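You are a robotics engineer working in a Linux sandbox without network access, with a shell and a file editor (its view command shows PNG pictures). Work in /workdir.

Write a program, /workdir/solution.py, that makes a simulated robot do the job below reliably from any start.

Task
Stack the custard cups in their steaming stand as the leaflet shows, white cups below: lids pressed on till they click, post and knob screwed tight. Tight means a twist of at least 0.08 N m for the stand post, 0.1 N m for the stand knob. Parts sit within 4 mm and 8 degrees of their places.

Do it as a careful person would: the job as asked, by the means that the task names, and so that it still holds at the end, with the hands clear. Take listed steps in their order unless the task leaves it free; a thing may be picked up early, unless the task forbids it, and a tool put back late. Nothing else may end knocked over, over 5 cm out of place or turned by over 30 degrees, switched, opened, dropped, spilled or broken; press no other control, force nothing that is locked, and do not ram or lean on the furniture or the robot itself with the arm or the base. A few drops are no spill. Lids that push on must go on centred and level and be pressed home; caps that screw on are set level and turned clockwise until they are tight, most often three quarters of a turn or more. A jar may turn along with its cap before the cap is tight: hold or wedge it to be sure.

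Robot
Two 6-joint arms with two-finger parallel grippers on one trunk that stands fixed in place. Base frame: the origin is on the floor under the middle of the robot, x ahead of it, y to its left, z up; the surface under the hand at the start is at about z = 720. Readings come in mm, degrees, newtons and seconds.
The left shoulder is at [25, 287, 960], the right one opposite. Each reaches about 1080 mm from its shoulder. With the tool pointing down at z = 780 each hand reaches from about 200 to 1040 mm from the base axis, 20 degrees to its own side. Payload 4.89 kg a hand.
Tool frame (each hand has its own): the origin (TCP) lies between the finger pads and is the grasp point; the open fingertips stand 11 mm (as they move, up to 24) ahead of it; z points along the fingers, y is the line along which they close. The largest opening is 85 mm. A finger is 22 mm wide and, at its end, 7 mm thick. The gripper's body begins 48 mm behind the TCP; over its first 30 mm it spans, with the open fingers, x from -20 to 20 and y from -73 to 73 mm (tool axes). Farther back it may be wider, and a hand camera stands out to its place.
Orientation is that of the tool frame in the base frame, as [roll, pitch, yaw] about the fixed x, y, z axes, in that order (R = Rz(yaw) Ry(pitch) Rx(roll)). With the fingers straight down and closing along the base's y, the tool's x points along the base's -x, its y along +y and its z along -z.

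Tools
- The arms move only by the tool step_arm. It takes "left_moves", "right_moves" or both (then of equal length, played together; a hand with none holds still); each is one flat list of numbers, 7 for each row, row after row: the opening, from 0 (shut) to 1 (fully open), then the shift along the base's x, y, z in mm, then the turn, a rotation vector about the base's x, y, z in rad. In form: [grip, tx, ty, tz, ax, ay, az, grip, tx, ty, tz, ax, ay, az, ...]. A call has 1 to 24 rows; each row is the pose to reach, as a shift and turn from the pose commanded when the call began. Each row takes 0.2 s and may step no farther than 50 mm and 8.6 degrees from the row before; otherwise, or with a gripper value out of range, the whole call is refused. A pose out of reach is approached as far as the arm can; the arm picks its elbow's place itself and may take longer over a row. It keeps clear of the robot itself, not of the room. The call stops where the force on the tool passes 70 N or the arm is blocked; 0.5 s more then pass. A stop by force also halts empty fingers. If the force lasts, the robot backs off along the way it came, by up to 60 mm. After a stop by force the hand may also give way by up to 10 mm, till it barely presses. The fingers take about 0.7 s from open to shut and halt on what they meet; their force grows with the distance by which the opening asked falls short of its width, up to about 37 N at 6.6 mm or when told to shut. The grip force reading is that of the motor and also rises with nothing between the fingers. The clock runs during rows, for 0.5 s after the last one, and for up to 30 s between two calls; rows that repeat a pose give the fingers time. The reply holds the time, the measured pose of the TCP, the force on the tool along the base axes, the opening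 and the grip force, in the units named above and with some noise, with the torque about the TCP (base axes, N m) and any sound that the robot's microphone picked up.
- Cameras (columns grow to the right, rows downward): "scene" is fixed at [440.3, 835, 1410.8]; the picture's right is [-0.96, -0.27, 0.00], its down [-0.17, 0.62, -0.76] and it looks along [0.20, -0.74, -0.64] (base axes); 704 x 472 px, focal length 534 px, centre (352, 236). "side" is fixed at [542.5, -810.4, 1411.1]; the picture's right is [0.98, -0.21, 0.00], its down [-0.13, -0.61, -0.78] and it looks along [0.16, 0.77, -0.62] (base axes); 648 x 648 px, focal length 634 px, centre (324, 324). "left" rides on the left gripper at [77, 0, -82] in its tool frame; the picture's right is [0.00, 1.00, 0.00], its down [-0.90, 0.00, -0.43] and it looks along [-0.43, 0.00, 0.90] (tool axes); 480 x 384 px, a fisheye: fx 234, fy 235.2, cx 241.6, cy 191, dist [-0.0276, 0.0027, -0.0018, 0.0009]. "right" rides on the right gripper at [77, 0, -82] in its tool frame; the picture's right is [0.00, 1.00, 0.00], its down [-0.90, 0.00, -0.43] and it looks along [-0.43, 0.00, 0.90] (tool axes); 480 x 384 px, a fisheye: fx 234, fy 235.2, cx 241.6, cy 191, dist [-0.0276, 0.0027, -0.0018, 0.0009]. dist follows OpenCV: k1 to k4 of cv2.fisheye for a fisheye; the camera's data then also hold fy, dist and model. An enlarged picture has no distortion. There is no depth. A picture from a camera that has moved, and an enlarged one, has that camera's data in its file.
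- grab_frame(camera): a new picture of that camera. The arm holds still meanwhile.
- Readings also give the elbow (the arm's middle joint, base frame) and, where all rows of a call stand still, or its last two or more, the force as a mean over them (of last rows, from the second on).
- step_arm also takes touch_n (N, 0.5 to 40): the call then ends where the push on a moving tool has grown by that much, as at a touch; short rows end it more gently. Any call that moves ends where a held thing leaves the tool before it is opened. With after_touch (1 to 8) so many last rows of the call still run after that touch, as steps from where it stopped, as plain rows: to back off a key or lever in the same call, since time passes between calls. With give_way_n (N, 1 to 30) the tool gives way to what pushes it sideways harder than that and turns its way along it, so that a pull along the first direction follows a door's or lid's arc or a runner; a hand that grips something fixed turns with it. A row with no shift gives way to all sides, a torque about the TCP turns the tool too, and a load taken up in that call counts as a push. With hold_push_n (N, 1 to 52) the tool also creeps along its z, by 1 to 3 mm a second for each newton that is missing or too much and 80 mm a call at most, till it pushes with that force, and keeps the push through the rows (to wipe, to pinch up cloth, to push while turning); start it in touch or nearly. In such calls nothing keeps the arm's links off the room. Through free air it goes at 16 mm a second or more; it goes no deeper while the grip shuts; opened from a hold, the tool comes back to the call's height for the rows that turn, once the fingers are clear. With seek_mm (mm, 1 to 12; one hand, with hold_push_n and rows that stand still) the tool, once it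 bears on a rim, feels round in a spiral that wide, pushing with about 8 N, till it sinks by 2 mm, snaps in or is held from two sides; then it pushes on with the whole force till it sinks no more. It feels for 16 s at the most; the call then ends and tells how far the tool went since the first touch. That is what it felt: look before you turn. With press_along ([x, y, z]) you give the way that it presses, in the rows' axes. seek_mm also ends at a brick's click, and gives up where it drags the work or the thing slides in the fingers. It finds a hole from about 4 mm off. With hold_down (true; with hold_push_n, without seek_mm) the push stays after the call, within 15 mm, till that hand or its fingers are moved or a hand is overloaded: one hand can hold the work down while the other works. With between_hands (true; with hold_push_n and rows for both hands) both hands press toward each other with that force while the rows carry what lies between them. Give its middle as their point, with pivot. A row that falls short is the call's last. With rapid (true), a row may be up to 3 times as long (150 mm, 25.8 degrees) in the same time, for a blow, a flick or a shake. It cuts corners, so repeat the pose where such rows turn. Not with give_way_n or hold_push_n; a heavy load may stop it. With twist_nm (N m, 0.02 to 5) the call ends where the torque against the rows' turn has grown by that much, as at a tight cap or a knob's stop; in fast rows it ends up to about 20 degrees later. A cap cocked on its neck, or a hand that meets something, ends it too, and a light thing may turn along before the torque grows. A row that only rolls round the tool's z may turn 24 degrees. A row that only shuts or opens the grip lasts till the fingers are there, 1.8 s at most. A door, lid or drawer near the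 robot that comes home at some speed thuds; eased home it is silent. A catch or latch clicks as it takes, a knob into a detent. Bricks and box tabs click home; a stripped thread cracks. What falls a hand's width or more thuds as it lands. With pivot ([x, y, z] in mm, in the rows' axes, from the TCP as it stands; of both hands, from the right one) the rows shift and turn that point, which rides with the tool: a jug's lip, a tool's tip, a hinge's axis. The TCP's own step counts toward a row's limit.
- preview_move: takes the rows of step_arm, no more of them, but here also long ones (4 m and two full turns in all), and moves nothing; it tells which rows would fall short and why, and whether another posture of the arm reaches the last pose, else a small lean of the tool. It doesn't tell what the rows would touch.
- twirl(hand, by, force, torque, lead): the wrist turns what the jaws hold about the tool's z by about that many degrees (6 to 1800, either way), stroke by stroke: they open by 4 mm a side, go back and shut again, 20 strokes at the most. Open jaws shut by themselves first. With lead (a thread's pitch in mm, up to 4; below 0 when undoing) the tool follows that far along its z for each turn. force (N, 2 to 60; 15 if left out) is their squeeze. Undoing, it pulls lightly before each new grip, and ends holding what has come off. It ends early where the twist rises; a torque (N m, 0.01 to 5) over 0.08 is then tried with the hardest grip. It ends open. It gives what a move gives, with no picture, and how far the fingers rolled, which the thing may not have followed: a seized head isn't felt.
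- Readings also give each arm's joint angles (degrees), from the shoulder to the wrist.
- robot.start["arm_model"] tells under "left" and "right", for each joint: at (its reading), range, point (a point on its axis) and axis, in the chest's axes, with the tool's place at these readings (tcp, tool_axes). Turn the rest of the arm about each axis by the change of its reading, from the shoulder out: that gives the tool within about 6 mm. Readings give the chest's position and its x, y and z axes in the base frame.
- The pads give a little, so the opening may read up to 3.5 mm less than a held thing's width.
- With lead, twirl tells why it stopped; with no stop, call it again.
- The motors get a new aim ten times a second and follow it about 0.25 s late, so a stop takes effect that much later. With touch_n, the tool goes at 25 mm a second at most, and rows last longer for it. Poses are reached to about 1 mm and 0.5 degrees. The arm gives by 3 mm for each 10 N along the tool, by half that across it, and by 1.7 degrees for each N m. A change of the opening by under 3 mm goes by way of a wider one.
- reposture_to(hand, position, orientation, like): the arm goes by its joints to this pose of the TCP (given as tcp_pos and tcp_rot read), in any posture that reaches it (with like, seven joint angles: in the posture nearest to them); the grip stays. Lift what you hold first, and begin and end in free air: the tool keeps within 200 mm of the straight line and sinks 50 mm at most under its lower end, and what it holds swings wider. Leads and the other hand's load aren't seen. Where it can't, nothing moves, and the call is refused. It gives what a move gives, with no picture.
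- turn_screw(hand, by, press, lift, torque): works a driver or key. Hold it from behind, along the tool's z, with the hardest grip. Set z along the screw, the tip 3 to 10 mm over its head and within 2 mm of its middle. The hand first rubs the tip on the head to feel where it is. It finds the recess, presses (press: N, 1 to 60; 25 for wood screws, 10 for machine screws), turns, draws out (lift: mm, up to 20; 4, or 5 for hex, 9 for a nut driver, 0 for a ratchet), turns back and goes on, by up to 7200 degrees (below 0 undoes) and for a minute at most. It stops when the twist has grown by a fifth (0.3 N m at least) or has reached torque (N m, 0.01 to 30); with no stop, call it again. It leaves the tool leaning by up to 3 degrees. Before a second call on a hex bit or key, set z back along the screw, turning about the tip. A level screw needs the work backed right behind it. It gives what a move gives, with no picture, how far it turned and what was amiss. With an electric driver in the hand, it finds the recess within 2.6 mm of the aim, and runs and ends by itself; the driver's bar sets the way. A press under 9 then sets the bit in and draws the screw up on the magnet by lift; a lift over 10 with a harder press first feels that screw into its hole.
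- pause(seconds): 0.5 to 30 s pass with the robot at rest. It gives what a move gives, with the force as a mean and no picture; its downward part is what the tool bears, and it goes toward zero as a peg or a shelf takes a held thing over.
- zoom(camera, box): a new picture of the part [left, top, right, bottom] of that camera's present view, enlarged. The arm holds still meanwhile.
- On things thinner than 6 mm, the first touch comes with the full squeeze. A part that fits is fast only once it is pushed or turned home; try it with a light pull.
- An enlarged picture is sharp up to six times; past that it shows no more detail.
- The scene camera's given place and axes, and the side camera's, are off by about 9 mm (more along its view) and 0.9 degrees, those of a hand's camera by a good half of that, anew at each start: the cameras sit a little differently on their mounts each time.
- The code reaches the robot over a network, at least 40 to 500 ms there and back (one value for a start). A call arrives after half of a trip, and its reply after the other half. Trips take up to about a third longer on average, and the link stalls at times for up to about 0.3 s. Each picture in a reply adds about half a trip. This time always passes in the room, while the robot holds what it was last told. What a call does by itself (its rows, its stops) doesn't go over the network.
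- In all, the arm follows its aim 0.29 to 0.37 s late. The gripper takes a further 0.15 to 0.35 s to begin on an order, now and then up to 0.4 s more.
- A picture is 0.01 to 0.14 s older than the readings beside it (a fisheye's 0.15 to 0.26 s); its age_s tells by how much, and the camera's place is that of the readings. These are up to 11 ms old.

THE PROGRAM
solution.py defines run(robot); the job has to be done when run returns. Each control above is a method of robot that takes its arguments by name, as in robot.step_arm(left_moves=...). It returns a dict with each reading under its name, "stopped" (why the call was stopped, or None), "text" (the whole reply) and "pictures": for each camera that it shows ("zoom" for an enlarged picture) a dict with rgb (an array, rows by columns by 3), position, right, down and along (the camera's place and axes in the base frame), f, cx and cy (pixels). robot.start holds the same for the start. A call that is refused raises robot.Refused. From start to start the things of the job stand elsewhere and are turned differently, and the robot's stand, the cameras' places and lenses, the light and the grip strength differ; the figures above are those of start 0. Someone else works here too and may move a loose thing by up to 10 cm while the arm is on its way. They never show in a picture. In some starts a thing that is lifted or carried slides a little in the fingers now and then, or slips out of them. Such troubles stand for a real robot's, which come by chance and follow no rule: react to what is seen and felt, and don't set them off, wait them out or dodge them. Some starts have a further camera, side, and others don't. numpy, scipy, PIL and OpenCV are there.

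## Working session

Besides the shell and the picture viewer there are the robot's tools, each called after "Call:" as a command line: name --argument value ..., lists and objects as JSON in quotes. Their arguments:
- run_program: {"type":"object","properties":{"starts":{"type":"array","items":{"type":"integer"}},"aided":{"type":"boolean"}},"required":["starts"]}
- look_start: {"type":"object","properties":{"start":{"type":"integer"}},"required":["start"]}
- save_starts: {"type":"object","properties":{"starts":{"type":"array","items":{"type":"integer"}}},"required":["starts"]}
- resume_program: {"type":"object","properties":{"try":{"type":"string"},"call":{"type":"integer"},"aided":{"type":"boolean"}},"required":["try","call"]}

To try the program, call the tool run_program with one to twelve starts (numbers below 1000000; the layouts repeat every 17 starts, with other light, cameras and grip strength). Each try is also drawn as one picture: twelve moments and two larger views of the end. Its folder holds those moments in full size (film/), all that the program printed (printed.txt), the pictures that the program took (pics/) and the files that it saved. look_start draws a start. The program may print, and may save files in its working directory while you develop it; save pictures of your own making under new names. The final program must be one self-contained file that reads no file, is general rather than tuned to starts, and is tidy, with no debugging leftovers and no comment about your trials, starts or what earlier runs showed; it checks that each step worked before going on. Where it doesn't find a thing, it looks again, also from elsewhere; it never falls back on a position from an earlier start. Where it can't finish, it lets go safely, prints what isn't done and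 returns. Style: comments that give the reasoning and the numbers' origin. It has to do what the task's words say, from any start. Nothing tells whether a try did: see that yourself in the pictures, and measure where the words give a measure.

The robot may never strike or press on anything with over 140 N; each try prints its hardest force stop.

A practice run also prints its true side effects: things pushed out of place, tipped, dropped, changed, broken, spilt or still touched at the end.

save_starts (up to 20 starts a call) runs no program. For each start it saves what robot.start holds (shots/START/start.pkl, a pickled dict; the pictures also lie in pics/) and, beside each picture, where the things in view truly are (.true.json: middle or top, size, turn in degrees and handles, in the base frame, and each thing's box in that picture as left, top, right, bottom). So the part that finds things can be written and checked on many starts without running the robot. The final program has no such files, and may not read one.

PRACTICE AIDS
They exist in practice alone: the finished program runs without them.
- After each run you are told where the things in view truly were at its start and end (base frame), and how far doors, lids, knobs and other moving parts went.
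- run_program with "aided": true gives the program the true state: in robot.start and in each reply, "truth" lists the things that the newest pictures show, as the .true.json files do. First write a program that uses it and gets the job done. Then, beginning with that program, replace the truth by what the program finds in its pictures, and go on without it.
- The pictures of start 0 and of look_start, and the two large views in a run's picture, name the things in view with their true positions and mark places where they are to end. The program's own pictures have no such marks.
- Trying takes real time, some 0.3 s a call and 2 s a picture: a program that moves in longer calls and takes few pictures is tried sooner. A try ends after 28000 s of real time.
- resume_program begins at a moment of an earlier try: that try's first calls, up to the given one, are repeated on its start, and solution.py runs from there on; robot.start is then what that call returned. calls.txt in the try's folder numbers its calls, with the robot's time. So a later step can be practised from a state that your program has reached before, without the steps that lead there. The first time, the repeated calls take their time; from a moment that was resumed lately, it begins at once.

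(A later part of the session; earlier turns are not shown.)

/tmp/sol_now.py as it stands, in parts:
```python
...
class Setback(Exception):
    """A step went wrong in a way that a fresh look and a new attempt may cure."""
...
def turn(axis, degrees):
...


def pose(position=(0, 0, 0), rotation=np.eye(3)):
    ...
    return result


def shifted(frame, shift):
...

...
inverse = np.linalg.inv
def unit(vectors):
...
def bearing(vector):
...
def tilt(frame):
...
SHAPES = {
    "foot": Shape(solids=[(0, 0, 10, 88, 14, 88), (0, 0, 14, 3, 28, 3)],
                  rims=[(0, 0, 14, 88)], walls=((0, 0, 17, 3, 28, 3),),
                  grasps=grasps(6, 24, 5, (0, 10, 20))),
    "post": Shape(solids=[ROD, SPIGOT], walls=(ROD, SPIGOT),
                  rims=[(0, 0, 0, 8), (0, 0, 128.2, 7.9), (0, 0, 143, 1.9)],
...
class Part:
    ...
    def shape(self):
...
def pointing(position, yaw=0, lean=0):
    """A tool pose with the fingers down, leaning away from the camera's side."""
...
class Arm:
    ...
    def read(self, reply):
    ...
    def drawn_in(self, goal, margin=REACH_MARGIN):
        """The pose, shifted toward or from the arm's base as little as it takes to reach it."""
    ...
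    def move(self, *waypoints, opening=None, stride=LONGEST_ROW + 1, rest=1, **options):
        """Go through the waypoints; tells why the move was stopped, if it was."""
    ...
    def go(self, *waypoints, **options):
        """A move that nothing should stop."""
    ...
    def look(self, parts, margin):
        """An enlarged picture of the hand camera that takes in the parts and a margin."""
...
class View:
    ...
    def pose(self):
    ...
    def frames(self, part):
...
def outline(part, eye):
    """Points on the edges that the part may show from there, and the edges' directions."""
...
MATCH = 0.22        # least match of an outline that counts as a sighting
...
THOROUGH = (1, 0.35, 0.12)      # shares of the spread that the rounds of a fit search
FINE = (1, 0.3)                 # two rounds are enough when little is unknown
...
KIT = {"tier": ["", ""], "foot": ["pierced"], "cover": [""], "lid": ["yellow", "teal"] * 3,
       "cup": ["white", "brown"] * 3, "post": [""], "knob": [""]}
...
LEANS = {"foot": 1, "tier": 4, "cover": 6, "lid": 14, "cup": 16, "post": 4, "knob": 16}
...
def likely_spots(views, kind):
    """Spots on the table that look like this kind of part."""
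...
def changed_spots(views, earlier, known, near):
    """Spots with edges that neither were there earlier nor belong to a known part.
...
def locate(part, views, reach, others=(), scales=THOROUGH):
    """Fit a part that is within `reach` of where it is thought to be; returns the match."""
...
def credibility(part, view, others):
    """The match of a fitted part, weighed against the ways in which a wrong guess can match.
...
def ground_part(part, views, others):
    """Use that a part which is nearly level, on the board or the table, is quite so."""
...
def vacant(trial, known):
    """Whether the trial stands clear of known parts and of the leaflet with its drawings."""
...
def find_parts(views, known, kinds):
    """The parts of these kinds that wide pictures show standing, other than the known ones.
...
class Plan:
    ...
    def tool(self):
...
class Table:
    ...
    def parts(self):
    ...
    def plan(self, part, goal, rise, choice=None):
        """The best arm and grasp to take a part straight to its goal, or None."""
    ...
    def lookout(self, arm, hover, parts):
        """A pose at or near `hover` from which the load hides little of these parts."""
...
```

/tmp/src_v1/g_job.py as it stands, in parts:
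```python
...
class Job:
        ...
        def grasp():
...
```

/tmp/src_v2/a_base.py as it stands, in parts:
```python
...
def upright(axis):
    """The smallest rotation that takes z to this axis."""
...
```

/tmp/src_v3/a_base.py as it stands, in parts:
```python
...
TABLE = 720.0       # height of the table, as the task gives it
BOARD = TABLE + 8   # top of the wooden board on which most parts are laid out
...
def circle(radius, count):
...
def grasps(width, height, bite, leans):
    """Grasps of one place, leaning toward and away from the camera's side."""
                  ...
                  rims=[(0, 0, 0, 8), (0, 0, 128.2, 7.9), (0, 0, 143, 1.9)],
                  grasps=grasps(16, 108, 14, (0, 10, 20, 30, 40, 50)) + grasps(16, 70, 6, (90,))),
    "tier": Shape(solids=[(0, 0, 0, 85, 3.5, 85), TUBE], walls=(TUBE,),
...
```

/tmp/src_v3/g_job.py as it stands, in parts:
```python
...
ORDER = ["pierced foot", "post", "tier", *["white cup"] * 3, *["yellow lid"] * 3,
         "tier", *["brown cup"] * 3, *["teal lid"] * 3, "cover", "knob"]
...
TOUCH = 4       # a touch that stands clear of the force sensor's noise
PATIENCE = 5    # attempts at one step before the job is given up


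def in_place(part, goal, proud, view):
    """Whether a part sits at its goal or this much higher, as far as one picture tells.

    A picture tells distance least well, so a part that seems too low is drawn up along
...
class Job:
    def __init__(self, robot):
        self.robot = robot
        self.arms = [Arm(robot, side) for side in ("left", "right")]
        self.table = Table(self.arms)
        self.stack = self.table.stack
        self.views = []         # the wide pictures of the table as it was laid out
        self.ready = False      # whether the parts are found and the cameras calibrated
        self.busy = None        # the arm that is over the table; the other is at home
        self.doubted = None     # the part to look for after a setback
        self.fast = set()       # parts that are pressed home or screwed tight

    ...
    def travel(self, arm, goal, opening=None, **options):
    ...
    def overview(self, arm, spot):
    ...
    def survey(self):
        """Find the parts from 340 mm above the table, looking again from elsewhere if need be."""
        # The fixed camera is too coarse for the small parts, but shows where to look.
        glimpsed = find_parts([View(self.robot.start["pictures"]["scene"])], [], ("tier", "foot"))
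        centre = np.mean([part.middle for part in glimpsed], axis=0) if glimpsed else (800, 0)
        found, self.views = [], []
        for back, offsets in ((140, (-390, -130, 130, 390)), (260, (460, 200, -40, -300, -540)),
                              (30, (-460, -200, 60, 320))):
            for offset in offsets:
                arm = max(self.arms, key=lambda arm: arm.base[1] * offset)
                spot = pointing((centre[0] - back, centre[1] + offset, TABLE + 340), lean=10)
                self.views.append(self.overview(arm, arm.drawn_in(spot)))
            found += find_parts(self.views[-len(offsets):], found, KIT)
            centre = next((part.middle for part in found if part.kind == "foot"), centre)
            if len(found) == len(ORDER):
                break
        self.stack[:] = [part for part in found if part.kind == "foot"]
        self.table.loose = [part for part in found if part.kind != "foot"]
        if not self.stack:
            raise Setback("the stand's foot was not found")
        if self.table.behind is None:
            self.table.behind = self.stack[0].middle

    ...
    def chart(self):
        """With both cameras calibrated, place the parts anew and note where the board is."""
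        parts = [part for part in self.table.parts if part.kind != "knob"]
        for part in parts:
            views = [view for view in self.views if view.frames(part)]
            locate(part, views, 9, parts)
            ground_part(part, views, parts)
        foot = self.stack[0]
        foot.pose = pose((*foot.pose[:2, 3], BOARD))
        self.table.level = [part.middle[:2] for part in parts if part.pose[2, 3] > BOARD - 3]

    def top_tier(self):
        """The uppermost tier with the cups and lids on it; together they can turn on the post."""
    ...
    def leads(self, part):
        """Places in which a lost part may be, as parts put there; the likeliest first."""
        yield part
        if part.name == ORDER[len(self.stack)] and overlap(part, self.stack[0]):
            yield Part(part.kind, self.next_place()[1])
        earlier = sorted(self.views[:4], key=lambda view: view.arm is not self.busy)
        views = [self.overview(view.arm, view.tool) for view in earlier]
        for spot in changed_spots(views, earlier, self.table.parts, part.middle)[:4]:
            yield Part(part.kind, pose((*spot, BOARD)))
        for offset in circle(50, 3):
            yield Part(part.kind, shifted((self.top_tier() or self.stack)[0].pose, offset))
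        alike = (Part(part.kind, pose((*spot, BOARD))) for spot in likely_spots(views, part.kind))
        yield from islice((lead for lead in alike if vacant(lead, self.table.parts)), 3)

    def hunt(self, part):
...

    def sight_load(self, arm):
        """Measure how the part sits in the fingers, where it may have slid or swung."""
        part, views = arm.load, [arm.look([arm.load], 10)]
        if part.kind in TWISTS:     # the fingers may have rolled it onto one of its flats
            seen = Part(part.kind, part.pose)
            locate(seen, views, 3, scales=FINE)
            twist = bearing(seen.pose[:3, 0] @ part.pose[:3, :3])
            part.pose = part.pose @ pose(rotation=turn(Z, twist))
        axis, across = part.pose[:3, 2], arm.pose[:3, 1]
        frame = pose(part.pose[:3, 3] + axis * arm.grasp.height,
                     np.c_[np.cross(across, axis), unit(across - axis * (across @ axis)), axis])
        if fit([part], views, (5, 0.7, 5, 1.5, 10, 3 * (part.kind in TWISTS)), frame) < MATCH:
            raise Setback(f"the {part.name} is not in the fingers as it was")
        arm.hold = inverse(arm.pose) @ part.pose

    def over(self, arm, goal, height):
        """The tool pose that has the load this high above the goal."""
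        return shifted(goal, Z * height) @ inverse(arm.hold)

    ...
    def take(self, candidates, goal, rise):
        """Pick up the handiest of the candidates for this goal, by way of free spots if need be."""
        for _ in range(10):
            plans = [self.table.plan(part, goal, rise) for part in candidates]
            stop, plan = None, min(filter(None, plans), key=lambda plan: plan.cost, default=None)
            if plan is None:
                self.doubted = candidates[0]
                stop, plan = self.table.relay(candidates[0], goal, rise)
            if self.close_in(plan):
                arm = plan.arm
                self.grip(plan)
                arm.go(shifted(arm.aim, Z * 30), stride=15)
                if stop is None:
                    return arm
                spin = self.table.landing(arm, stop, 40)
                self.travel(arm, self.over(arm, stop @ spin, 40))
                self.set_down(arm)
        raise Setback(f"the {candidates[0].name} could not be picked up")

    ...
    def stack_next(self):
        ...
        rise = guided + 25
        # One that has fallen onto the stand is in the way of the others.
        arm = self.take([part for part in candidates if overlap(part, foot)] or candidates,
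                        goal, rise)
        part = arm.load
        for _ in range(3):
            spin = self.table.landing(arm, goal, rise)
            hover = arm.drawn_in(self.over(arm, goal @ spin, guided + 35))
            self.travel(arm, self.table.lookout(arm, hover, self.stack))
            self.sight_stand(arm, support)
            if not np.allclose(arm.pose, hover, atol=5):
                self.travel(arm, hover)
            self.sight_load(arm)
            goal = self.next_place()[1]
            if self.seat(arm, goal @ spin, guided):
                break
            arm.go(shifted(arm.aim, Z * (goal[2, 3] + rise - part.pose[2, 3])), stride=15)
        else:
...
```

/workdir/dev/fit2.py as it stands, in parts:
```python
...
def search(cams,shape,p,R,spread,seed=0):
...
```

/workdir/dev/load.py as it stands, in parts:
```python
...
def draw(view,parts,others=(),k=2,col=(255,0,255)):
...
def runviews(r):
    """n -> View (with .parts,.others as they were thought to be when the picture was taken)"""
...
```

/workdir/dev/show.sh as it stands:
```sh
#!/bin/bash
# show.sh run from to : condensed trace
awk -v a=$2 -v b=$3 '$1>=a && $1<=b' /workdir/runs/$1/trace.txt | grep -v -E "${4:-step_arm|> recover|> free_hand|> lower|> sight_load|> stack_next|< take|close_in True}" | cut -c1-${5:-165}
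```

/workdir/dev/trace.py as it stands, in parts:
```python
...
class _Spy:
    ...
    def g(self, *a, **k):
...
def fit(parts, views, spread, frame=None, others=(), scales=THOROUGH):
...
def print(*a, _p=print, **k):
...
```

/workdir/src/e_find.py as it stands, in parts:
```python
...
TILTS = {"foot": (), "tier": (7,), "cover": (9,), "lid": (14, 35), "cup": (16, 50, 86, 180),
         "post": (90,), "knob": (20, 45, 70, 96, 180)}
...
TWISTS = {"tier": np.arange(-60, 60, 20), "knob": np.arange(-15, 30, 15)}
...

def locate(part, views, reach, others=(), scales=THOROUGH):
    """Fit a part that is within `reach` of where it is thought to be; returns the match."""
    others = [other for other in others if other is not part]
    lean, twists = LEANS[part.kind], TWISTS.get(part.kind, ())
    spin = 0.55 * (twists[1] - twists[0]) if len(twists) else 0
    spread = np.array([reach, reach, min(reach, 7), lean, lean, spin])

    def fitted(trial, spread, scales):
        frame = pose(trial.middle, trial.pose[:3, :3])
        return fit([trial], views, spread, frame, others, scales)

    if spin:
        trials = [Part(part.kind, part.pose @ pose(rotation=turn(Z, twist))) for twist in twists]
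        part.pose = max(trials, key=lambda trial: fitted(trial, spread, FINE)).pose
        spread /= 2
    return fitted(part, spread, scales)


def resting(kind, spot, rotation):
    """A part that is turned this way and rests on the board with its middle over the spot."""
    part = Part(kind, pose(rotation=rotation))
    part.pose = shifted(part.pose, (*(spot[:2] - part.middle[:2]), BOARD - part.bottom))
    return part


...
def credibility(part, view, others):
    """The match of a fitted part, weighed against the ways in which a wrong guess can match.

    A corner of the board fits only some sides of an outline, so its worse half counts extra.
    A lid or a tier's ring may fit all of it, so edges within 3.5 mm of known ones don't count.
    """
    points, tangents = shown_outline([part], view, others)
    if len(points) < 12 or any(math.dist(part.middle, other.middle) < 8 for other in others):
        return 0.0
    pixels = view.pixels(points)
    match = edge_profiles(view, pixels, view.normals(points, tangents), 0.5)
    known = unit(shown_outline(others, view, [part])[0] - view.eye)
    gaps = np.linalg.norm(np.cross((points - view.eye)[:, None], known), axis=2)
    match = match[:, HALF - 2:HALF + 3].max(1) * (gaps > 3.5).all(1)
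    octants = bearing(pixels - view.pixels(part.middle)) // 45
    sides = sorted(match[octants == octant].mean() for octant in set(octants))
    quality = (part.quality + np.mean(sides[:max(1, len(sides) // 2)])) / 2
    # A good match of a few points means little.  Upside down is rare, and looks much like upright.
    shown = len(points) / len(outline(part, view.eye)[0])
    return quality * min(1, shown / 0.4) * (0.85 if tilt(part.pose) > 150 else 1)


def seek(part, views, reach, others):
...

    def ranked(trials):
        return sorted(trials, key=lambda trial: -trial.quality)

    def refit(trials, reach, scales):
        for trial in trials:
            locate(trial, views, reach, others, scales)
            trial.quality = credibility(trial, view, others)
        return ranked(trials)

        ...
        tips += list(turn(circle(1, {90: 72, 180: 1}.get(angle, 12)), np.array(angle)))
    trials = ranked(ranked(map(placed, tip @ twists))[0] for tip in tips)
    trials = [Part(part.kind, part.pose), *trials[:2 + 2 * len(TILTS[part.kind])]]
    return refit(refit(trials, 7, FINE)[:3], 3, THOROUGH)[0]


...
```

View /tmp/m.jpg

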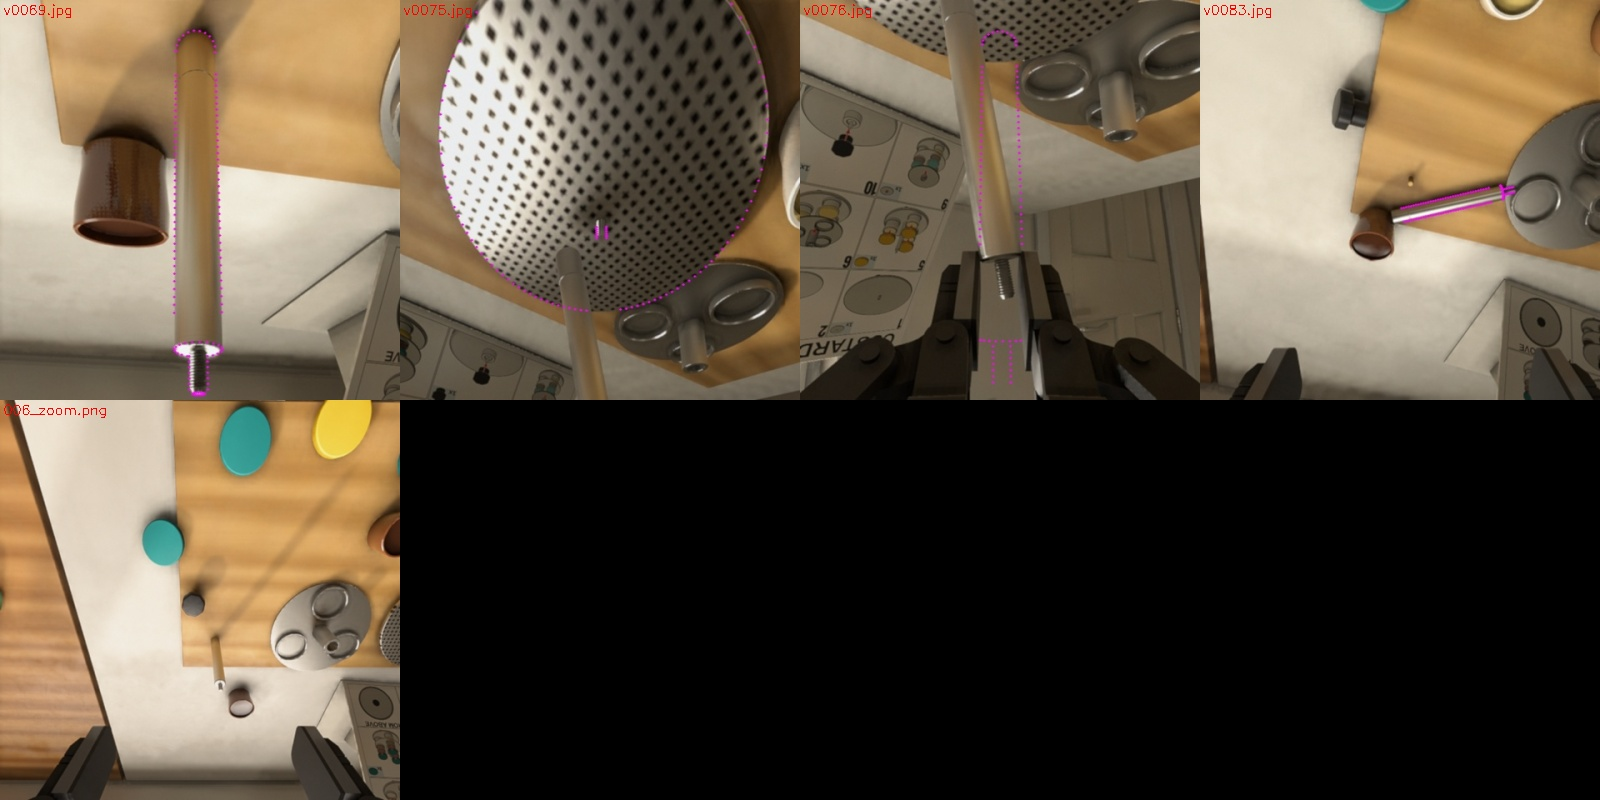

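```bash
cd /workdir; for r in runs/01[0-7]*; do awk -v r=${r:5} '/> sight_load/{f=1;next} f&&/ fit /{l=$0} f&&!/ fit /{if(l!="")print r,l; l="";f=0}' $r/trace.txt; done | python -c "
import sys,re,numpy as np
for l in sys.stdin:
    d=np.array(re.search(r'd \[(.*)\]',l)[1].split(),float); q=float(re.search(r'q(0\.\d+)',l)[1])
    if np.linalg.norm(d)>3.5 or q<.27: print(' '.join(l.split())[:110])
" | tail -32; awk '$1>=50 && $1<=70' runs/017_start107/trace.txt | grep -v "TEXT\|> lower\|> sight" | cut -c1-150 | tail -32; ls runs/017_start104/pics/*.png | head -12 | tail -8
```

```text
012_start34 438 990.3 fit 1 1 knob@[619.6 -7.9 807.5]t96.2y173.1q0.26 d [-0.7 1.8 2.4]
012_start37 83 266.2 fit 1 1 tier@[875.2 107.1 744.9]t1.1y-68.2q0.26 d [ 0.1 -0.1 0.6]
012_start40 81 208.6 fit 1 1 post@[529.1 188.5 807.3]t1.1y29.6q0.39 d [ 0.9 -0.1 5.5]
012_start40 113 353.9 fit 1 1 tier@[527.2 190.4 744.8]t0.7y-68.2q0.24 d [-1.2 -0.1 0.2]
012_start41 387 861.1 fit 1 1 knob@[917. 170.9 931.6]t7.1y39.1q0.24 d [1.5 0.7 0.6]
012_start42 408 937.4 fit 1 1 knob@[826.4 39.5 935.4]t7.8y12.9q0.27 d [-2.6 0.1 3.2]
012_start44 416 1034.0 fit 1 1 cover@[896.4 207.4 926.6]t0.3y-60.8q0.40 d [ 2.7 -0.2 -5.2]
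012_start45 340 775.9 fit 1 1 cover@[779.9 241.7 927.4]t0.5y-45.3q0.45 d [ 2.8 -0.3 -4. ]
012_start49 89 307.1 fit 1 1 tier@[825.5 139.5 928.1]t1.6y-64.1q0.33 d [-2.9 0.7 -4.6]
012_start49 197 528.6 fit 1 1 yellow lid@[775.5 144. 830.3]t3.2y39.6q0.43 d [-0.8 -0.2 -4. ]
014_start37 79 305.2 fit 1 1 tier@[874.4 107.9 922.5]t1.1y-107.1q0.05 d [-1.6 -0.2 0.2]
014_start38 93 357.6 fit 1 1 tier@[886.7 147.4 919.8]t10.2y-109.7q0.09 d [-6. 0.9 -2.2]
014_start40 202 703.1 fit 1 1 tier@[528.2 189.4 746.4]t1.0y-69.2q0.23 d [-0.2 -0.5 1.5]
014_start44 95 377.1 fit 1 1 tier@[899.9 208.3 925.8]t0.6y-17.8q0.06 d [-0.7 -0.2 2.7]
014_start49 88 363.2 fit 1 1 tier@[825.4 138.9 921.6]t4.3y-19.4q0.05 d [-3.1 0.2 -0.2]
015_start37 82 276.7 fit 1 1 tier@[874.4 106.6 744.4]t0.3y-67.5q0.26 d [-0.3 -0.2 0.2]
015_start40 84 294.7 fit 1 1 tier@[527.2 190.2 744.3]t0.4y-67.9q0.25 d [-0.4 0.3 -0.4]
016_start12 138 376.9 fit 1 1 post@[875.2 191.2 794.5]t1.7y0.2q0.39 d [-2.6 0.5 2.3]
016_start12 211 723.2 fit 1 1 tier@[878.9 189.9 744.6]t0.9y-53.0q0.26 d [ 0.9 -0.4 0.4]
016_start12 537 1453.0 fit 1 1 teal lid@[908.4 228. 878.9]t10.2y59.8q0.13 d [-2.3 -0.7 -1.1]
016_start12 570 1529.9 fit 1 1 teal lid@[909.7 233.1 879.9]t3.9y81.0q0.16 d [ 0.3 0.1 -0.6]
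016_start12 605 1612.4 fit 1 1 teal lid@[903.1 232. 886.9]t16.1y56.6q0.26 d [-4.2 -1.2 6.1]
016_start12 613 1625.8 fit 1 1 teal lid@[905. 233.9 880.6]t19.3y89.4q0.19 d [ 1. 1.3 -0.4]
016_start17 421 1398.7 fit 1 1 brown cup@[865.7 97.8 849.4]t5.9y131.7q0.33 d [3.3 2.4 0.3]
017_start102 82 309.0 fit 1 1 tier@[831.3 52.2 743.3]t0.2y-68.4q0.26 d [-0. -0. -0.1]
017_start102 603 1939.4 fit 1 1 knob@[830.7 53.6 921.1]t0.2y8.1q0.25 d [ 0.7 -0.7 -1. ]
017_start107 57 159.0 fit 1 1 post@[882.5 142.6 786.2]t3.0y30.0q0.27 d [ 4. 2.7 -3.5]
017_start107 260 727.3 fit 1 1 tier@[878.5 138.5 916.1]t0.8y-62.6q0.35 d [ 0. 0.1 -3.8]
017_start108 85 317.3 fit 1 1 tier@[528.3 190.5 745.2]t0.8y-68.1q0.23 d [-0.6 -0.3 0.2]
017_start109 203 530.8 fit 1 1 yellow lid@[934. 119.9 829.9]t1.4y-21.1q0.51 d [-0.2 -0. 4.2]
017_start112 76 206.7 fit 1 1 post@[906.7 242.8 791.1]t4.0y29.9q0.10 d [ 6.1 6.1 -0. ]
  50  134.9     step_arm r 2r g8  [870.5 135.4 886.7] F [0.3 3.1 2.3] T [0.0, 0.03, 0.03] o 16.0 18.9  
  51  136.2     step_arm r 2r g8 {'touch_n': 4} [870.5 135.7 886.6] F [0.  0.7 2. ] T [0.03, 0.03, -0.01] o 16.0 19.3 stopped in row 1 (right hand): T
  51  136.2 < lower 19.69
  52  138.3     step_arm r 6r g8 {'hold_push_n': 8} [870.5 135.5 886.5] F [-1.5  2.3  6.6] T [0.11, -0.01, 0.02] o 16.0 18.5  
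  53  155.4     step_arm r 6r g8 {'hold_push_n': 8, 'seek_mm': 3} [870.5 135.7 885.2] F [0.9 0.8 8. ] T [0.09, -0.15, -0.02] o 15.8 18.3  {'the right 
  53  155.4 < seat False
  54  157.2     step_arm r 5r g8  [868.6 138.  899.3] F [ 0.3 -0.4 -1. ] T [-0.04, 0.0, 0.02] o 15.8 18.4  
  55  159.0     step_arm r 4r g8  [870.2 134.8 912.6] F [ 0.1 -0.6 -2. ] T [0.02, 0.02, 0.0] o 15.8 19.0  
  56  159.0       fit 1 1 pierced foot@[876.9 142.4 728. ]t0.0y0.0q0.40 d [-1.6  1.6  0. ]
  57  159.0       fit 1 1 post@[882.5 142.6 786.2]t3.0y30.0q0.27 d [ 4.   2.7 -3.5]
  57  159.0 > seat right [876.9 142.4 744.1] 12
  58  160.9     step_arm r 2r g8  [871.2 136.2 894.2] F [-0.4 -0.7  8.4] T [0.13, 0.03, -0.05] o 15.8 18.8  
  59  162.2     step_arm r 2r g8 {'touch_n': 4} [871.4 136.5 894.2] F [0.6 0.3 0.8] T [0.04, -0.04, 0.01] o 15.8 18.4 stopped in row 1 (right hand): T
  59  162.2 < lower 23.20
  60  164.2     step_arm r 6r g8 {'hold_push_n': 8} [871.  136.2 894.1] F [-0.2  0.1  5.6] T [0.0, 0.0, 0.02] o 15.8 17.9  
  61  181.3     step_arm r 6r g8 {'hold_push_n': 8, 'seek_mm': 3} [873.5 136.  892.2] F [-0.  -0.2  6.8] T [0.14, -0.04, 0.02] o 15.8 17.8  {'the righ
  61  181.3 < seat False
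  62  183.2     step_arm r 5r g8  [873.1 135.  903.1] F [ 0.9 -0.2 -0.5] T [-0.01, -0.03, -0.05] o 15.8 18.9  
  63  185.0     step_arm r 4r g8  [870.7 140.3 918.6] F [-0.8 -0.1 -1.9] T [0.02, -0.02, -0.02] o 15.8 18.2  
  64  185.0       fit 1 1 pierced foot@[876.6 141.7 728. ]t0.0y0.0q0.38 d [-0.4 -0.7  0. ]
  65  185.0       fit 1 1 post@[878.4 145.7 792. ]t0.8y30.0q0.28 d [0.7 1.7 0.4]
  65  185.0 > seat right [876.6 141.7 744.1] 12
  66  186.9     step_arm r 2r g8  [871.7 139.2 891.9] F [0.5 0.6 4.9] T [0.18, 0.01, -0.05] o 15.8 18.0  
  67  188.2     step_arm r 2r g8 {'touch_n': 4} [871.6 138.9 891.9] F [0.2 0.1 1.7] T [0.05, 0.0, -0.04] o 15.8 18.8 stopped in row 1 (right hand): TO
  67  188.2 < lower 21.21
  68  190.2     step_arm r 6r g8 {'hold_push_n': 8} [871.2 139.1 891.9] F [-0.1  0.3  5.5] T [0.1, -0.09, 0.02] o 15.8 18.6  
  69  207.3     step_arm r 6r g8 {'hold_push_n': 8, 'seek_mm': 3} [873.9 138.8 889.5] F [-0.1  0.2  6.8] T [0.22, 0.04, 0.0] o 15.8 18.7  {'the right 
  69  207.3 < seat False
  70  209.2     step_arm r 5r g8  [872.9 138.5 902.4] F [ 0.  -0.2 -1. ] T [-0.03, 0.0, -0.01] o 15.8 18.7  
  70  209.2 !! Setback with 1 parts stacked: the post would not go into its place
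  70  209.2 > recover
  70  209.2 > free_hand
runs/017_start104/pics/006_zoom.png
runs/017_start104/pics/008_zoom.png
runs/017_start104/pics/012_zoom.png
runs/017_start104/pics/015_zoom.png
runs/017_start104/pics/018_zoom.png
runs/017_start104/pics/020_zoom.png
runs/017_start104/pics/024_zoom.png
runs/017_start104/pics/027_zoom.pngawk: fatal: cannot open file `runs/010_start1/trace.txt' for reading: No such file or directory
awk: fatal: cannot open file `runs/013_start6/trace.txt' for reading: No such file or directory
```

```bash
cd /workdir; dev/show.sh 017_start107 41 50 | cut -c1-130;  python dev/mont.py /tmp/m.jpg 4 400 runs/017_start107/v00{49,57,65}.jpg runs/017_start107/v0048.jpg runs/017_start104/pics/0{06,08,12,15}_zoom.png
```

```text
  41  115.8       seek 1 20 post@[ 919.  -229.8  727.4]t0.3y-0.0q0.30 d [ 0.9  0.3 -0.6]
  41  115.8       fit 1 1 post@[ 917.7 -229.9  728. ]t0.0y-0.0q0.37 d [-1.3 -0.   0. ]
  43  118.8       fit 1 1 post@[ 918.7 -230.1  727.6]t0.4y-0.0q0.40 d [ 1.1 -0.3 -0.4]
  43  118.8       seek 2 4 post@[ 918.9 -230.   727.4]t0.3y-0.0q0.35 d [ 0.8 -0.1 -0.6]
  43  118.8       fit 1 2 post@[ 917.5 -230.   728. ]t0.0y-0.0q0.37 d [-1.4  0.1  0. ]
  44  123.3 > grip plan(right,post@[ 917.5 -230.   728. ]t0.0y-0.0q0.37,30,-0,5.6)
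  47  133.0 > sight_stand right pierced foot@[878.1 140.  728. ]t0.0y0.0q0.41
  48  133.0       fit 1 1 pierced foot@[878.5 140.9 728. ]t0.0y0.0q0.39 d [0.4 0.9 0. ]
  49  133.0       fit 1 1 post@[879.9 139.6 789.6]t1.1y30.4q0.34 d [ 1.4  0.  -0.7]
  49  133.0 > seat right [878.5 140.9 744.1] 12
```

View /tmp/m.jpg

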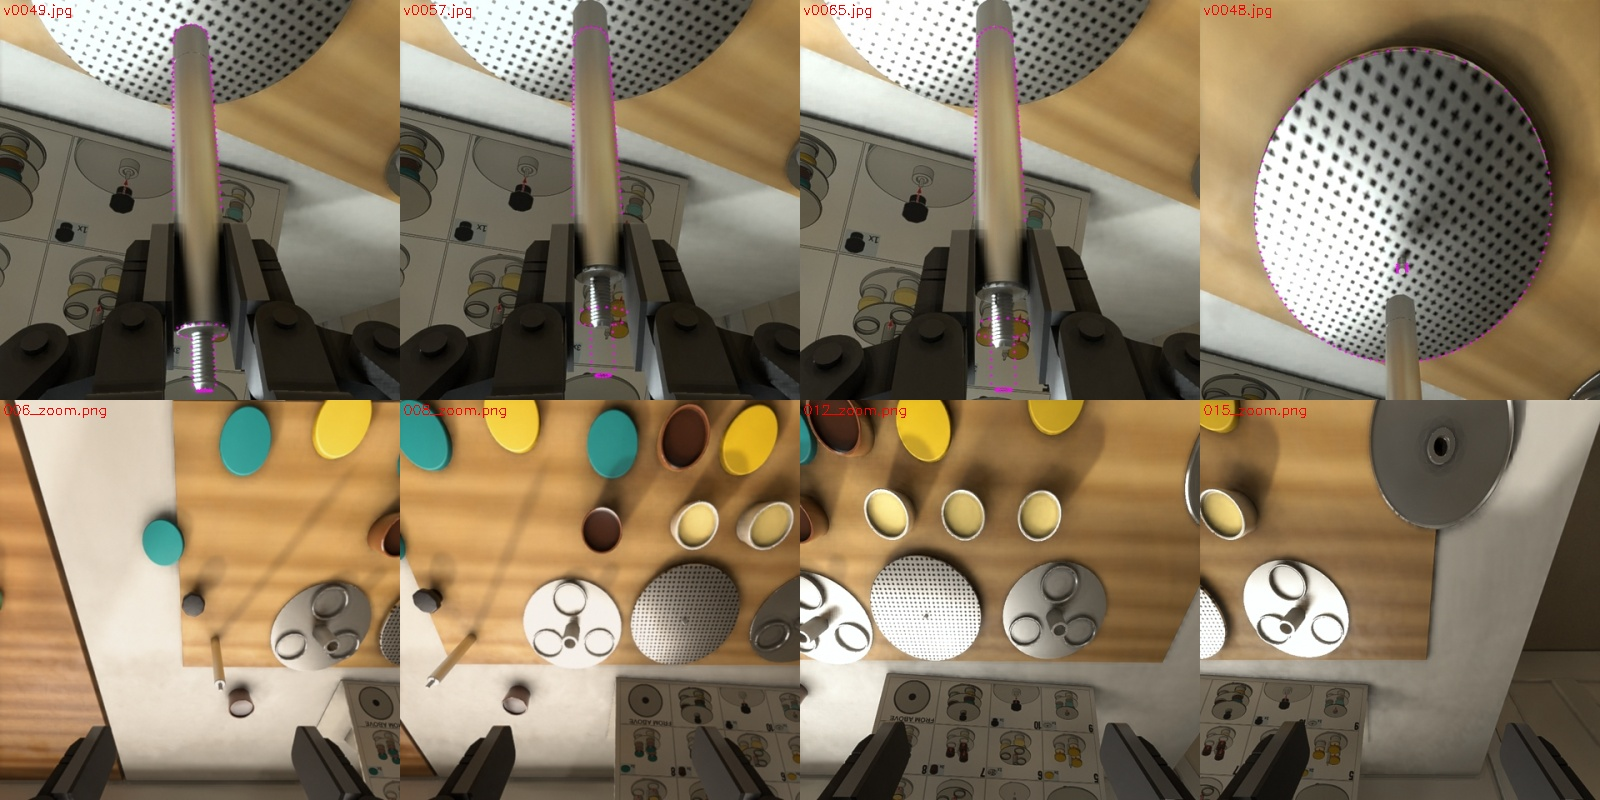

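```bash
cd /workdir; cat > /tmp/rep.py <<'EOF'
def rep(f,a,b):
    f='/workdir/src/'+f; s=open(f).read(); assert s.count(a)==1,(f,a,s.count(a)); open(f,'w').write(s.replace(a,b))
EOF
cat > dev/t_level.py <<'EOF'
exec(open('/workdir/dev/load.py').read())
import re
def loc(part,views,reach,others,lean,scales=THOROUGH):
    old=LEANS[part.kind]; LEANS[part.kind]=lean; q=locate(part,views,reach,others,scales); LEANS[part.kind]=old; return q
res={}
for r in [os.path.basename(x) for x in sorted(glob.glob('runs/01[57]*'))]:
    V=runviews(r)
    for l in open(f'runs/{r}/trace.txt'):
        if '> check' not in l: continue
        v=V.get(int(l.split()[0])+1); p=v.parts[0]
        if p.kind not in('knob','lid'): continue
        others=[o for o in v.others if math.dist(o.middle,p.middle)>9 ]
        a=Part(p.kind,p.pose); b=Part(p.kind,p.pose); loc(a,[v],5,others,LEANS[p.kind]); loc(b,[v],5,others,0)
        res.setdefault(p.kind,[]).append(b.quality/a.quality)
        if tilt(a.pose)>4 or b.quality<.9*a.quality: print(r[4:],v.n,p.kind,f'free t{tilt(a.pose):.1f} q{a.quality:.2f}',a.pose[:3,3]-p.pose[:3,3],f'level q{b.quality:.2f} ({b.quality/a.quality:.2f})',b.pose[:3,3]-p.pose[:3,3],flush=True)
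        for key in('lab','rgb'): v.__dict__.pop(key,None)
for k in res: print(k,len(res[k]),np.percentile(res[k],[0,5,25,50,100]))
V=runviews('017_start113')
for n in (436,440):
    v=V[n]; b=Part('knob',pose((996,-80,720))); 
    for _ in range(2): loc(b,[v],7,v.others,0); print(n,b.pose[:3,3],b.quality,credibility(b,v,v.others))
EOF
python dev/t_level.py
```

```text
start37 370 knob free t1.5 q0.41 [0.48 1.25 0.22] level q0.36 (0.86) [0.15 1.07 0.17]
start44 395 knob free t1.0 q0.44 [-0.37 -0.51  0.16] level q0.39 (0.87) [-0.41 -0.9   0.16]
start48 157 lid free t7.4 q0.45 [-0.86  1.65  2.99] level q0.31 (0.69) [ 1.11  2.35 -0.72]
start102 395 knob free t8.7 q0.32 [-3.31 -0.86 -2.45] level q0.34 (1.08) [-0.2  -0.15 -0.8 ]
start102 468 knob free t8.4 q0.31 [-2.63 -0.51 -2.98] level q0.32 (1.04) [ 0.29  0.19 -0.94]
start102 589 knob free t9.7 q0.21 [-5.39  3.77 -3.89] level q0.28 (1.29) [-3.47  0.18 -6.66]
start102 609 knob free t10.7 q0.24 [-6.53  3.18 -5.09] level q0.26 (1.08) [-2.54  1.09 -6.02]
start103 392 knob free t6.2 q0.37 [-2.9   0.98  1.42] level q0.40 (1.06) [-0.27  0.37  0.43]
start109 409 knob free t1.3 q0.45 [-0.91  0.57  0.08] level q0.39 (0.87) [-0.88  0.03  0.12]
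start110 371 knob free t9.8 q0.32 [-2.77 -0.77 -2.62] level q0.31 (0.96) [0.33 0.16 0.02]
start110 407 knob free t7.7 q0.31 [-2.68  2.15  0.84] level q0.32 (1.03) [ 0.08 -0.08 -0.53]
start110 465 knob free t11.0 q0.31 [-3.91  0.1  -2.1 ] level q0.32 (1.02) [ 0.17  0.33 -0.49]
start113 178 lid free t6.0 q0.44 [ 1.86 -0.69  4.04] level q0.38 (0.87) [ 1.18 -0.34  5.66]
start113 199 lid free t12.0 q0.44 [ 1.43 -0.53  3.67] level q0.39 (0.89) [ 0.76 -0.25  5.21]
start113 221 lid free t10.2 q0.44 [ 1.88 -1.88  3.63] level q0.41 (0.92) [ 1.28 -1.4   5.17]
lid 111 [0.69 0.98 0.99 0.99 1.01]
knob 38 [0.86 0.87 0.96 0.98 1.29]
436 [991.98 -80.55 719.59] 0.47056737542152405 0.4485411
436 [991.97 -80.56 719.62] 0.47133463621139526 0.44872868
440 [991.94 -80.68 718.79] 0.458265095949173 0.44260615
440 [991.6  -80.79 719.26] 0.45189863443374634 0.43981472
```

```bash
cd /workdir; python - <<'EOF'
import sys; sys.path.insert(0,'/tmp')
from rep import rep
s=open('src/e_find.py').read()
a=s.index('def locate('); b=s.index('def resting(')
s=s[:a]+'''def best_of(parts):
    return max(parts, key=lambda part: part.quality)


def locate(part, views, reach, others=(), scales=THOROUGH):
    """Fit a part that is within `reach` of where it is thought to be."""
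    others, twists = [other for other in others if other is not part], TWISTS.get(part.kind, ())
    spin = 0.55 * (twists[1] - twists[0]) if len(twists) else 0

    def fitted(start, spread, scales):
        trial = Part(part.kind, start)
        fit([trial], views, spread, pose(trial.middle, start[:3, :3]), others, scales)
        return trial

    def tipped(lean):
        start, spread = part.pose, np.array([reach, reach, min(reach, 7), lean, lean, spin])
        if spin:
            start = best_of(fitted(start @ pose(rotation=turn(Z, twist)), spread, FINE)
                            for twist in twists).pose
            spread /= 2
        return fitted(start, spread, scales)

    seen = tipped(LEANS[part.kind])
    if tilt(part.pose) < 3 < tilt(seen.pose):   # from overhead a gleam can pass for a tilt
        level = tipped(0)
        if level.quality > 0.95 * seen.quality:
            seen = level
    part.pose, part.quality = seen.pose, seen.quality


def locate_held(part, view, grasp):
    """Fit a part that may have slid down between the pads or swung about their line."""
    if part.kind in TWISTS:     # the fingers may have rolled it onto one of its flats
        seen = Part(part.kind, part.pose)
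        locate(seen, [view], 3, scales=FINE)
        twist = bearing(seen.pose[:3, 0] @ part.pose[:3, :3])
        part.pose = part.pose @ pose(rotation=turn(Z, twist))
    axis, across, spin = part.pose[:3, 2], view.tool[:3, 1], 3 * (part.kind in TWISTS)
    frame = pose(part.pose[:3, 3] + axis * grasp.height,
                 np.c_[np.cross(across, axis), unit(across - axis * (across @ axis)), axis])
    overlap = part.shape.height - grasp.height + grasp.bite
    slid = [Part(part.kind, shifted(part.pose, Z * -slide)) for slide in np.arange(0, overlap, 7)]
    for trial in slid:          # once the pads barely hold it, it can tip sideways too
        fit([trial], [view], (6, 1.5, 5, 8, 20, spin), frame, scales=FINE)
    slid = best_of(slid)
    fit([slid], [view], (2, 0.7, 2, 1.5, 3, spin), frame)
    if fit([part], [view], (5, 0.7, 5, 1.5, 10, spin), frame) < 0.9 * slid.quality:
        part.pose, part.quality = slid.pose, slid.quality


'''+s[b:]
open('src/e_find.py','w').write(s)
rep('e_find.py','''    def ranked(trials):
        return sorted(trials, key=lambda trial: -trial.quality)

''','''    def ranked(trials):
        return sorted(trials, key=lambda trial: -trial.quality)

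''')
rep('e_find.py','''    trials = ranked(ranked(map(placed, tip @ twists))[0] for tip in tips)
    trials = [Part(part.kind, part.pose), *trials[:2 + 2 * len(TILTS[part.kind])]]
''','''    upright, *tipped = (best_of(map(placed, tip @ twists)) for tip in tips)
    trials = [Part(part.kind, part.pose), upright, *ranked(tipped)[:1 + 2 * len(TILTS[part.kind])]]
''')
rep('e_find.py','''    # A good match of a few points means little.  Upside down is rare, and looks much like upright.
    shown = len(points) / len(outline(part, view.eye)[0])
    return quality * min(1, shown / 0.4) * (0.85 if tilt(part.pose) > 150 else 1)
''','''    # Propped up or upside down is rare, and from overhead looks much like upright.
    quality *= 0.9 if 20 < tilt(part.pose) < 60 or tilt(part.pose) > 120 else 1
    # A good match of a few points means little.
    return quality * min(1, 2.5 * len(points) / len(outline(part, view.eye)[0]))
''')
s=open('src/g_job.py').read()
a=s.index('    def sight_load('); b=s.index('    def over(')
s=s[:a]+'''    def sight_load(self, arm):
        """Measure how the part sits in the fingers."""
        part = arm.load
        lower = Part(part.kind, shifted(part.pose, Z * -0.2 * part.shape.height))
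        locate_held(part, arm.look([part, lower], 10), arm.grasp)
        if part.quality < MATCH:
            raise Setback(f"the {part.name} is not in the fingers as it was")
        arm.hold = inverse(arm.pose) @ part.pose

'''+s[b:]
open('src/g_job.py','w').write(s)
EOF
grep -n "locate(" src/*.py; cat > dev/t_held.py <<'EOF'
exec(open('/workdir/dev/load.py').read())
import re
from multiprocessing import Pool
def job(r):
    V=runviews(r); out=[]
    for l in open(f'runs/{r}/trace.txt'):
        if '> grip' in l: lean=float(l.strip().split(',')[-3]); 
        if '> sight_load' not in l: continue
        v=V.get(int(l.split()[0])+1)
        if v is None: continue
        p=v.parts[0]; g=next(g for g in p.shape.grasps if g.lean==lean); p0=p.pose; t=time.time()
        F=[]; f0=globals()['fit']
        def spy(*a,**k): q=f0(*a,**k); F.append((q,a[0][0].pose)); return q
        globals()['fit']=spy; locate_held(p,v,g); globals()['fit']=f0
        out.append((p.kind,F[-2][0]/max(F[-1][0],.01),time.time()-t))
        if F[-2][0]>1.05*F[-1][0]: print(r[4:],v.n,p.kind,f'q {F[-1][0]:.2f} -> {F[-2][0]:.2f} t{tilt(F[-1][1]):.1f} -> {tilt(F[-2][1]):.1f}',(F[-2][1]-F[-1][1])[:3,3],flush=True)
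        if F[-2][0]>1.1*F[-1][0]: cv2.imwrite(f'/tmp/h_{r[9:]}_{v.n}.jpg',draw(v,[p],(),1))
        for key in('lab','rgb'): v.__dict__.pop(key,None)
    return out
R=sum(Pool(2).map(job,[os.path.basename(x) for x in sorted(glob.glob('runs/01[567]*'))],1),[])
for k in SHAPES:
    X=np.array([x[1:] for x in R if x[0]==k])
    if len(X): print(k,len(X),np.percentile(X[:,0],[0,10,50,90,100]),X[:,1].mean())
EOF
rm -f /tmp/h_*.jpg; timeout 560 python dev/t_held.py
```

```text
src/e_find.py:99:def locate(part, views, reach, others=(), scales=THOROUGH):
src/e_find.py:129:        locate(seen, [view], 3, scales=FINE)
src/e_find.py:215:            locate(trial, views, reach, others, scales)
src/e_find.py:312:                locate(trial, [view for view in showing if view.arm is arm], 8, found)
src/g_job.py:118:            locate(part, views, 9, parts)
src/g_job.py:230:        locate(near, views[1:], 3, others)
src/g_job.py:391:        locate(seen, [view], 5, set(self.stack) - {part})
start37 181 lid q 0.38 -> 0.47 t4.9 -> 7.5 [-0.11 -0.27  0.37]
start12 530 lid q 0.37 -> 0.42 t3.9 -> 5.7 [ 0.27  0.02 -0.32]
start12 537 lid q 0.13 -> 0.14 t10.2 -> 13.6 [-2.27 -0.95  3.22]
start12 570 lid q 0.16 -> 0.17 t3.9 -> 21.0 [-5.08  0.45  5.36]
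start12 605 lid q 0.26 -> 0.47 t16.1 -> 18.7 [ 4.17  1.28 -2.57]
start12 613 lid q 0.19 -> 0.34 t19.3 -> 26.3 [1.24 2.06 2.3 ]
start107 57 post q 0.27 -> 0.34 t3.0 -> 0.1 [ -4.76  -3.19 -12.45]
start107 65 post q 0.28 -> 0.36 t0.8 -> 4.1 [ -5.98  -4.03 -10.75]
start107 396 knob q 0.36 -> 0.40 t0.4 -> 0.4 [-0.06  0.02  0.06]
start110 313 lid q 0.39 -> 0.42 t1.9 -> 0.5 [-0.4  -0.5   0.87]
start112 76 post q 0.10 -> 0.36 t4.0 -> 9.5 [ 11.89 -17.47 -26.72]
post 25 [0.97 0.99 1.   1.17 3.76] 0.23716099739074706
tier 78 [0.97 0.99 1.   1.01 1.03] 0.560412966288053
cup 116 [0.92 0.99 1.   1.   1.01] 0.14099831416689115
lid 121 [0.94 0.99 1.   1.02 1.82] 0.08712415852822548
cover 17 [0.98 0.99 1.   1.01 1.01] 0.165510752621819
knob 18 [0.97 0.98 1.   1.01 1.1 ] 0.17688674396938747
```

```bash
cd /workdir; grep -h "< chart" runs/01[2-7]*/trace.txt | tr ',' '\n' | grep -v knob | grep -o "[a-z]*@.*q0\.[0-2][0-9]" | awk -F'q0.' '$2<27' | sort | cut -c1-70 | head -20; grep -c "> survey" runs/017*/trace.txt | tr '\n' ' '; for r in runs/01[57]*; do awk '/> survey/{a=$1} /< survey/{printf "%d ", $1-a; exit}' $r/trace.txt; done; python - <<'EOF'
import cv2,glob
print(cv2.imread('/workdir/runs/017_start104/pics/006_zoom.png').shape)
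EOF
```

```text
cover@[913.8 169.1 856.1]t0.0y-0.9q0.26
cup@[731.6 133.5 726.3]t7.6y-0.3q0.24
cup@[732.2 130.8 729.8]t8.8y-0.4q0.25
cup@[775.9 142.9 748.1]t0.0y0.6q0.26
cup@[775.9 142.9 748.1]t0.0y0.6q0.26
cup@[777.3  43.8 748.1]t0.0y2.7q0.26
cup@[777.9  52.3 804.1]t0.0y-7.0q0.18
cup@[779.7  62.7 804.1]t0.0y-2.0q0.24
cup@[779.7  62.7 804.1]t0.0y-2.0q0.24
cup@[780.2  17.2 728.3]t10.5y-0.3q0.26
cup@[780.8  64.7 748.1]t0.0y-2.0q0.25
cup@[780.8  64.7 748.1]t0.0y-2.0q0.25
cup@[787.1  90.2 727.7]t3.7y-0.1q0.24
cup@[842.5 -12.8 804.1]t0.0y-7.1q0.18
cup@[847.8   4.1 804.1]t0.0y-1.4q0.25
cup@[847.8   4.1 804.1]t0.0y-1.4q0.25
cup@[850.8   3.9 748.1]t0.0y-2.4q0.25
cup@[850.8   3.9 748.1]t0.0y-2.4q0.25
cup@[851.7  89.8 748.1]t0.0y0.5q0.26
cup@[851.7  89.8 748.1]t0.0y0.5q0.26
runs/017_start102/trace.txt:1 runs/017_start103/trace.txt:2 runs/017_start104/trace.txt:1 runs/017_start105/trace.txt:1 runs/017_start106/trace.txt:1 runs/017_start107/trace.txt:1 runs/017_start108/trace.txt:1 runs/017_start109/trace.txt:1 runs/017_start110/trace.txt:1 runs/017_start111/trace.txt:1 runs/017_start112/trace.txt:2 runs/017_start113/trace.txt:1 9 9 9 9 9 9 9 9 9 29 9 9 9 9 9 9 9 10 21 (480, 480, 3)
```

```bash
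cd /workdir; python - <<'EOF'
import sys; sys.path.insert(0,'/tmp')
from rep import rep
rep('g_job.py','''PATIENCE = 5    # attempts at one step before the job is given up
''','''PATIENCE = 5    # attempts at one step before the job is given up
# Rows of overviews as (how far in front of the stand, how far to its left each one is).  A
# picture takes in about 400 x 400 mm; the third row is only for what the others have missed.
SWEEPS = ((140, (-390, -130, 130, 390)), (280, (470, 230, 0, -230, -470)),
          (30, (-460, -200, 60, 320)))
''')
rep('g_job.py','''        self.views = []         # the wide pictures of the table as it was laid out
''','''        self.sweeps = []        # the rows of overviews of the table as it was laid out
''')
rep('g_job.py','''        found, self.views = [], []
        for back, offsets in ((140, (-390, -130, 130, 390)), (260, (460, 200, -40, -300, -540)),
                              (30, (-460, -200, 60, 320))):
            for offset in offsets:
                arm = max(self.arms, key=lambda arm: arm.base[1] * offset)
                spot = pointing((centre[0] - back, centre[1] + offset, TABLE + 340), lean=10)
                self.views.append(self.overview(arm, arm.drawn_in(spot)))
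            found += find_parts(self.views[-len(offsets):], found, KIT)
            centre = next((part.middle for part in found if part.kind == "foot"), centre)
            if len(found) == len(ORDER):
                break
''','''        self.sweeps = []
        for back, offsets in SWEEPS:
            self.sweeps.append([])
            for offset in offsets:
                arm = max(self.arms, key=lambda arm: arm.base[1] * (centre[1] + 2 * offset))
                spot = pointing((centre[0] - back, centre[1] + offset, TABLE + 340), lean=10)
                self.sweeps[-1].append(self.overview(arm, arm.drawn_in(spot)))
            found = find_parts(sum(self.sweeps, []), [], KIT)
            centre = next((part.middle for part in found if part.kind == "foot"), centre)
            if len(found) == len(ORDER) and len(self.sweeps) > 1:
                break
''')
rep('g_job.py','''        parts = [part for part in self.table.parts if part.kind != "knob"]
        for part in parts:
            views = [view for view in self.views if view.frames(part)]
            locate(part, views, 9, parts)
            ground_part(part, views, parts)
        foot = self.stack[0]
        foot.pose = pose((*foot.pose[:2, 3], BOARD))
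''','''        views = sum(self.sweeps, [])
        parts = [part for part in self.table.parts if part.kind != "knob"]
        for part in parts:
            showing = [view for view in views if view.frames(part)]
            locate(part, showing, 9, parts)
            ground_part(part, showing, parts)
            if part.quality < MATCH and part.kind != "foot":    # it was mistaken, or has moved
                self.table.loose.remove(part)
        self.table.loose += find_parts(views, self.table.parts, KIT)
        foot = self.stack[0]
        foot.pose = pose((*foot.pose[:2, 3], BOARD))
''')
rep('g_job.py','''        earlier = sorted(self.views[:4], key=lambda view: view.arm is not self.busy)
        views = [self.overview(view.arm, view.tool) for view in earlier]
        for spot in changed_spots(views, earlier, self.table.parts, part.middle)[:4]:
            yield Part(part.kind, pose((*spot, BOARD)))
        for offset in circle(50, 3):
            yield Part(part.kind, shifted((self.top_tier() or self.stack)[0].pose, offset))
        alike = (Part(part.kind, pose((*spot, BOARD))) for spot in likely_spots(views, part.kind))
        yield from islice((lead for lead in alike if vacant(lead, self.table.parts)), 3)
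''','''        for earlier in self.sweeps:
            earlier = sorted(earlier, key=lambda view: view.arm is not self.busy)
            views = [self.overview(view.arm, view.tool) for view in earlier]
            changed = changed_spots(views, earlier, self.table.parts, part.middle)
            alike = (spot for spot in likely_spots(views, part.kind)
                     if vacant(Part(part.kind, pose((*spot, BOARD))), self.table.parts))
            for spot in (*changed[:3], *islice(alike, 2)):
                yield Part(part.kind, pose((*spot, BOARD)))
        for offset in circle(50, 3):
            yield Part(part.kind, shifted((self.top_tier() or self.stack)[0].pose, offset))
''')
rep('g_job.py','''            self.travel(arm, self.table.lookout(arm, hover, self.stack))
''','''            wanted = [support] if part.kind == "lid" else self.stack    # a lid hides its own cup
            self.travel(arm, self.table.lookout(arm, hover, wanted))
''')
rep('g_job.py','''                arm.go(shifted(arm.aim, Z * 30), stride=15)
                if stop is None:
''','''                if arm.move(shifted(arm.aim, Z * 30), touch_n=8):   # no part weighs over 3 N
                    arm.load = None
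                    raise Setback(f"the {plan.part.name} is stuck")
                if stop is None:
''')
rep('a_base.py','''                  grasps=grasps(16, 108, 14, (0, 10, 20, 30, 40, 50)) + grasps(16, 70, 6, (90,))),''',
'''                  grasps=grasps(16, 96, 14, (0, 10, 20, 30, 40, 50)) + grasps(16, 90, 6, (65, 90))),''')
EOF
cat dev/t_plan.py | head -30; grep -n "self.views\|\.views" dev/*.py | head
```

```text
exec(open('/workdir/dev/load.py').read())
def job_at(run,n):
    f=max(f for f in glob.glob(f'/workdir/runs/{run}/state_*.pkl') if int(f[-8:-4])<=n)
    st=pickle.load(open(f,'rb')); lay=int(run.split('start')[1])%17
    class R: start=pickle.load(open(f'/workdir/shots/{lay}/start.pkl','rb'))
    job=Job(R); T=job.table
    T.stack[:]=[Part(*p) for p in st['stack']]; T.loose=[Part(*p) for p in st['loose']]; T.level=st['level']; T.behind=st['behind']
    return job
if __name__=='__main__':
    job=job_at('014_start34',375); T=job.table; k=T.loose[0]
    k.pose=pickle.load(open('/workdir/runs/014_start34/v0379.pkl','rb'))['parts'][0][1]; print(k.pose)
    _,goal,guided=job.next_place()
    for arm in job.arms:
        for g in k.shape.grasps:
            tools=holds(k,g); a=T.costs(arm,k.pose@tools,k,g,45); b=T.costs(arm,goal@tools,k,g,38)
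            print(arm.side,g.lean,'take',np.isfinite(a).sum(),a.min().round(1),'set',np.isfinite(b).sum(),b.min().round(1))
```

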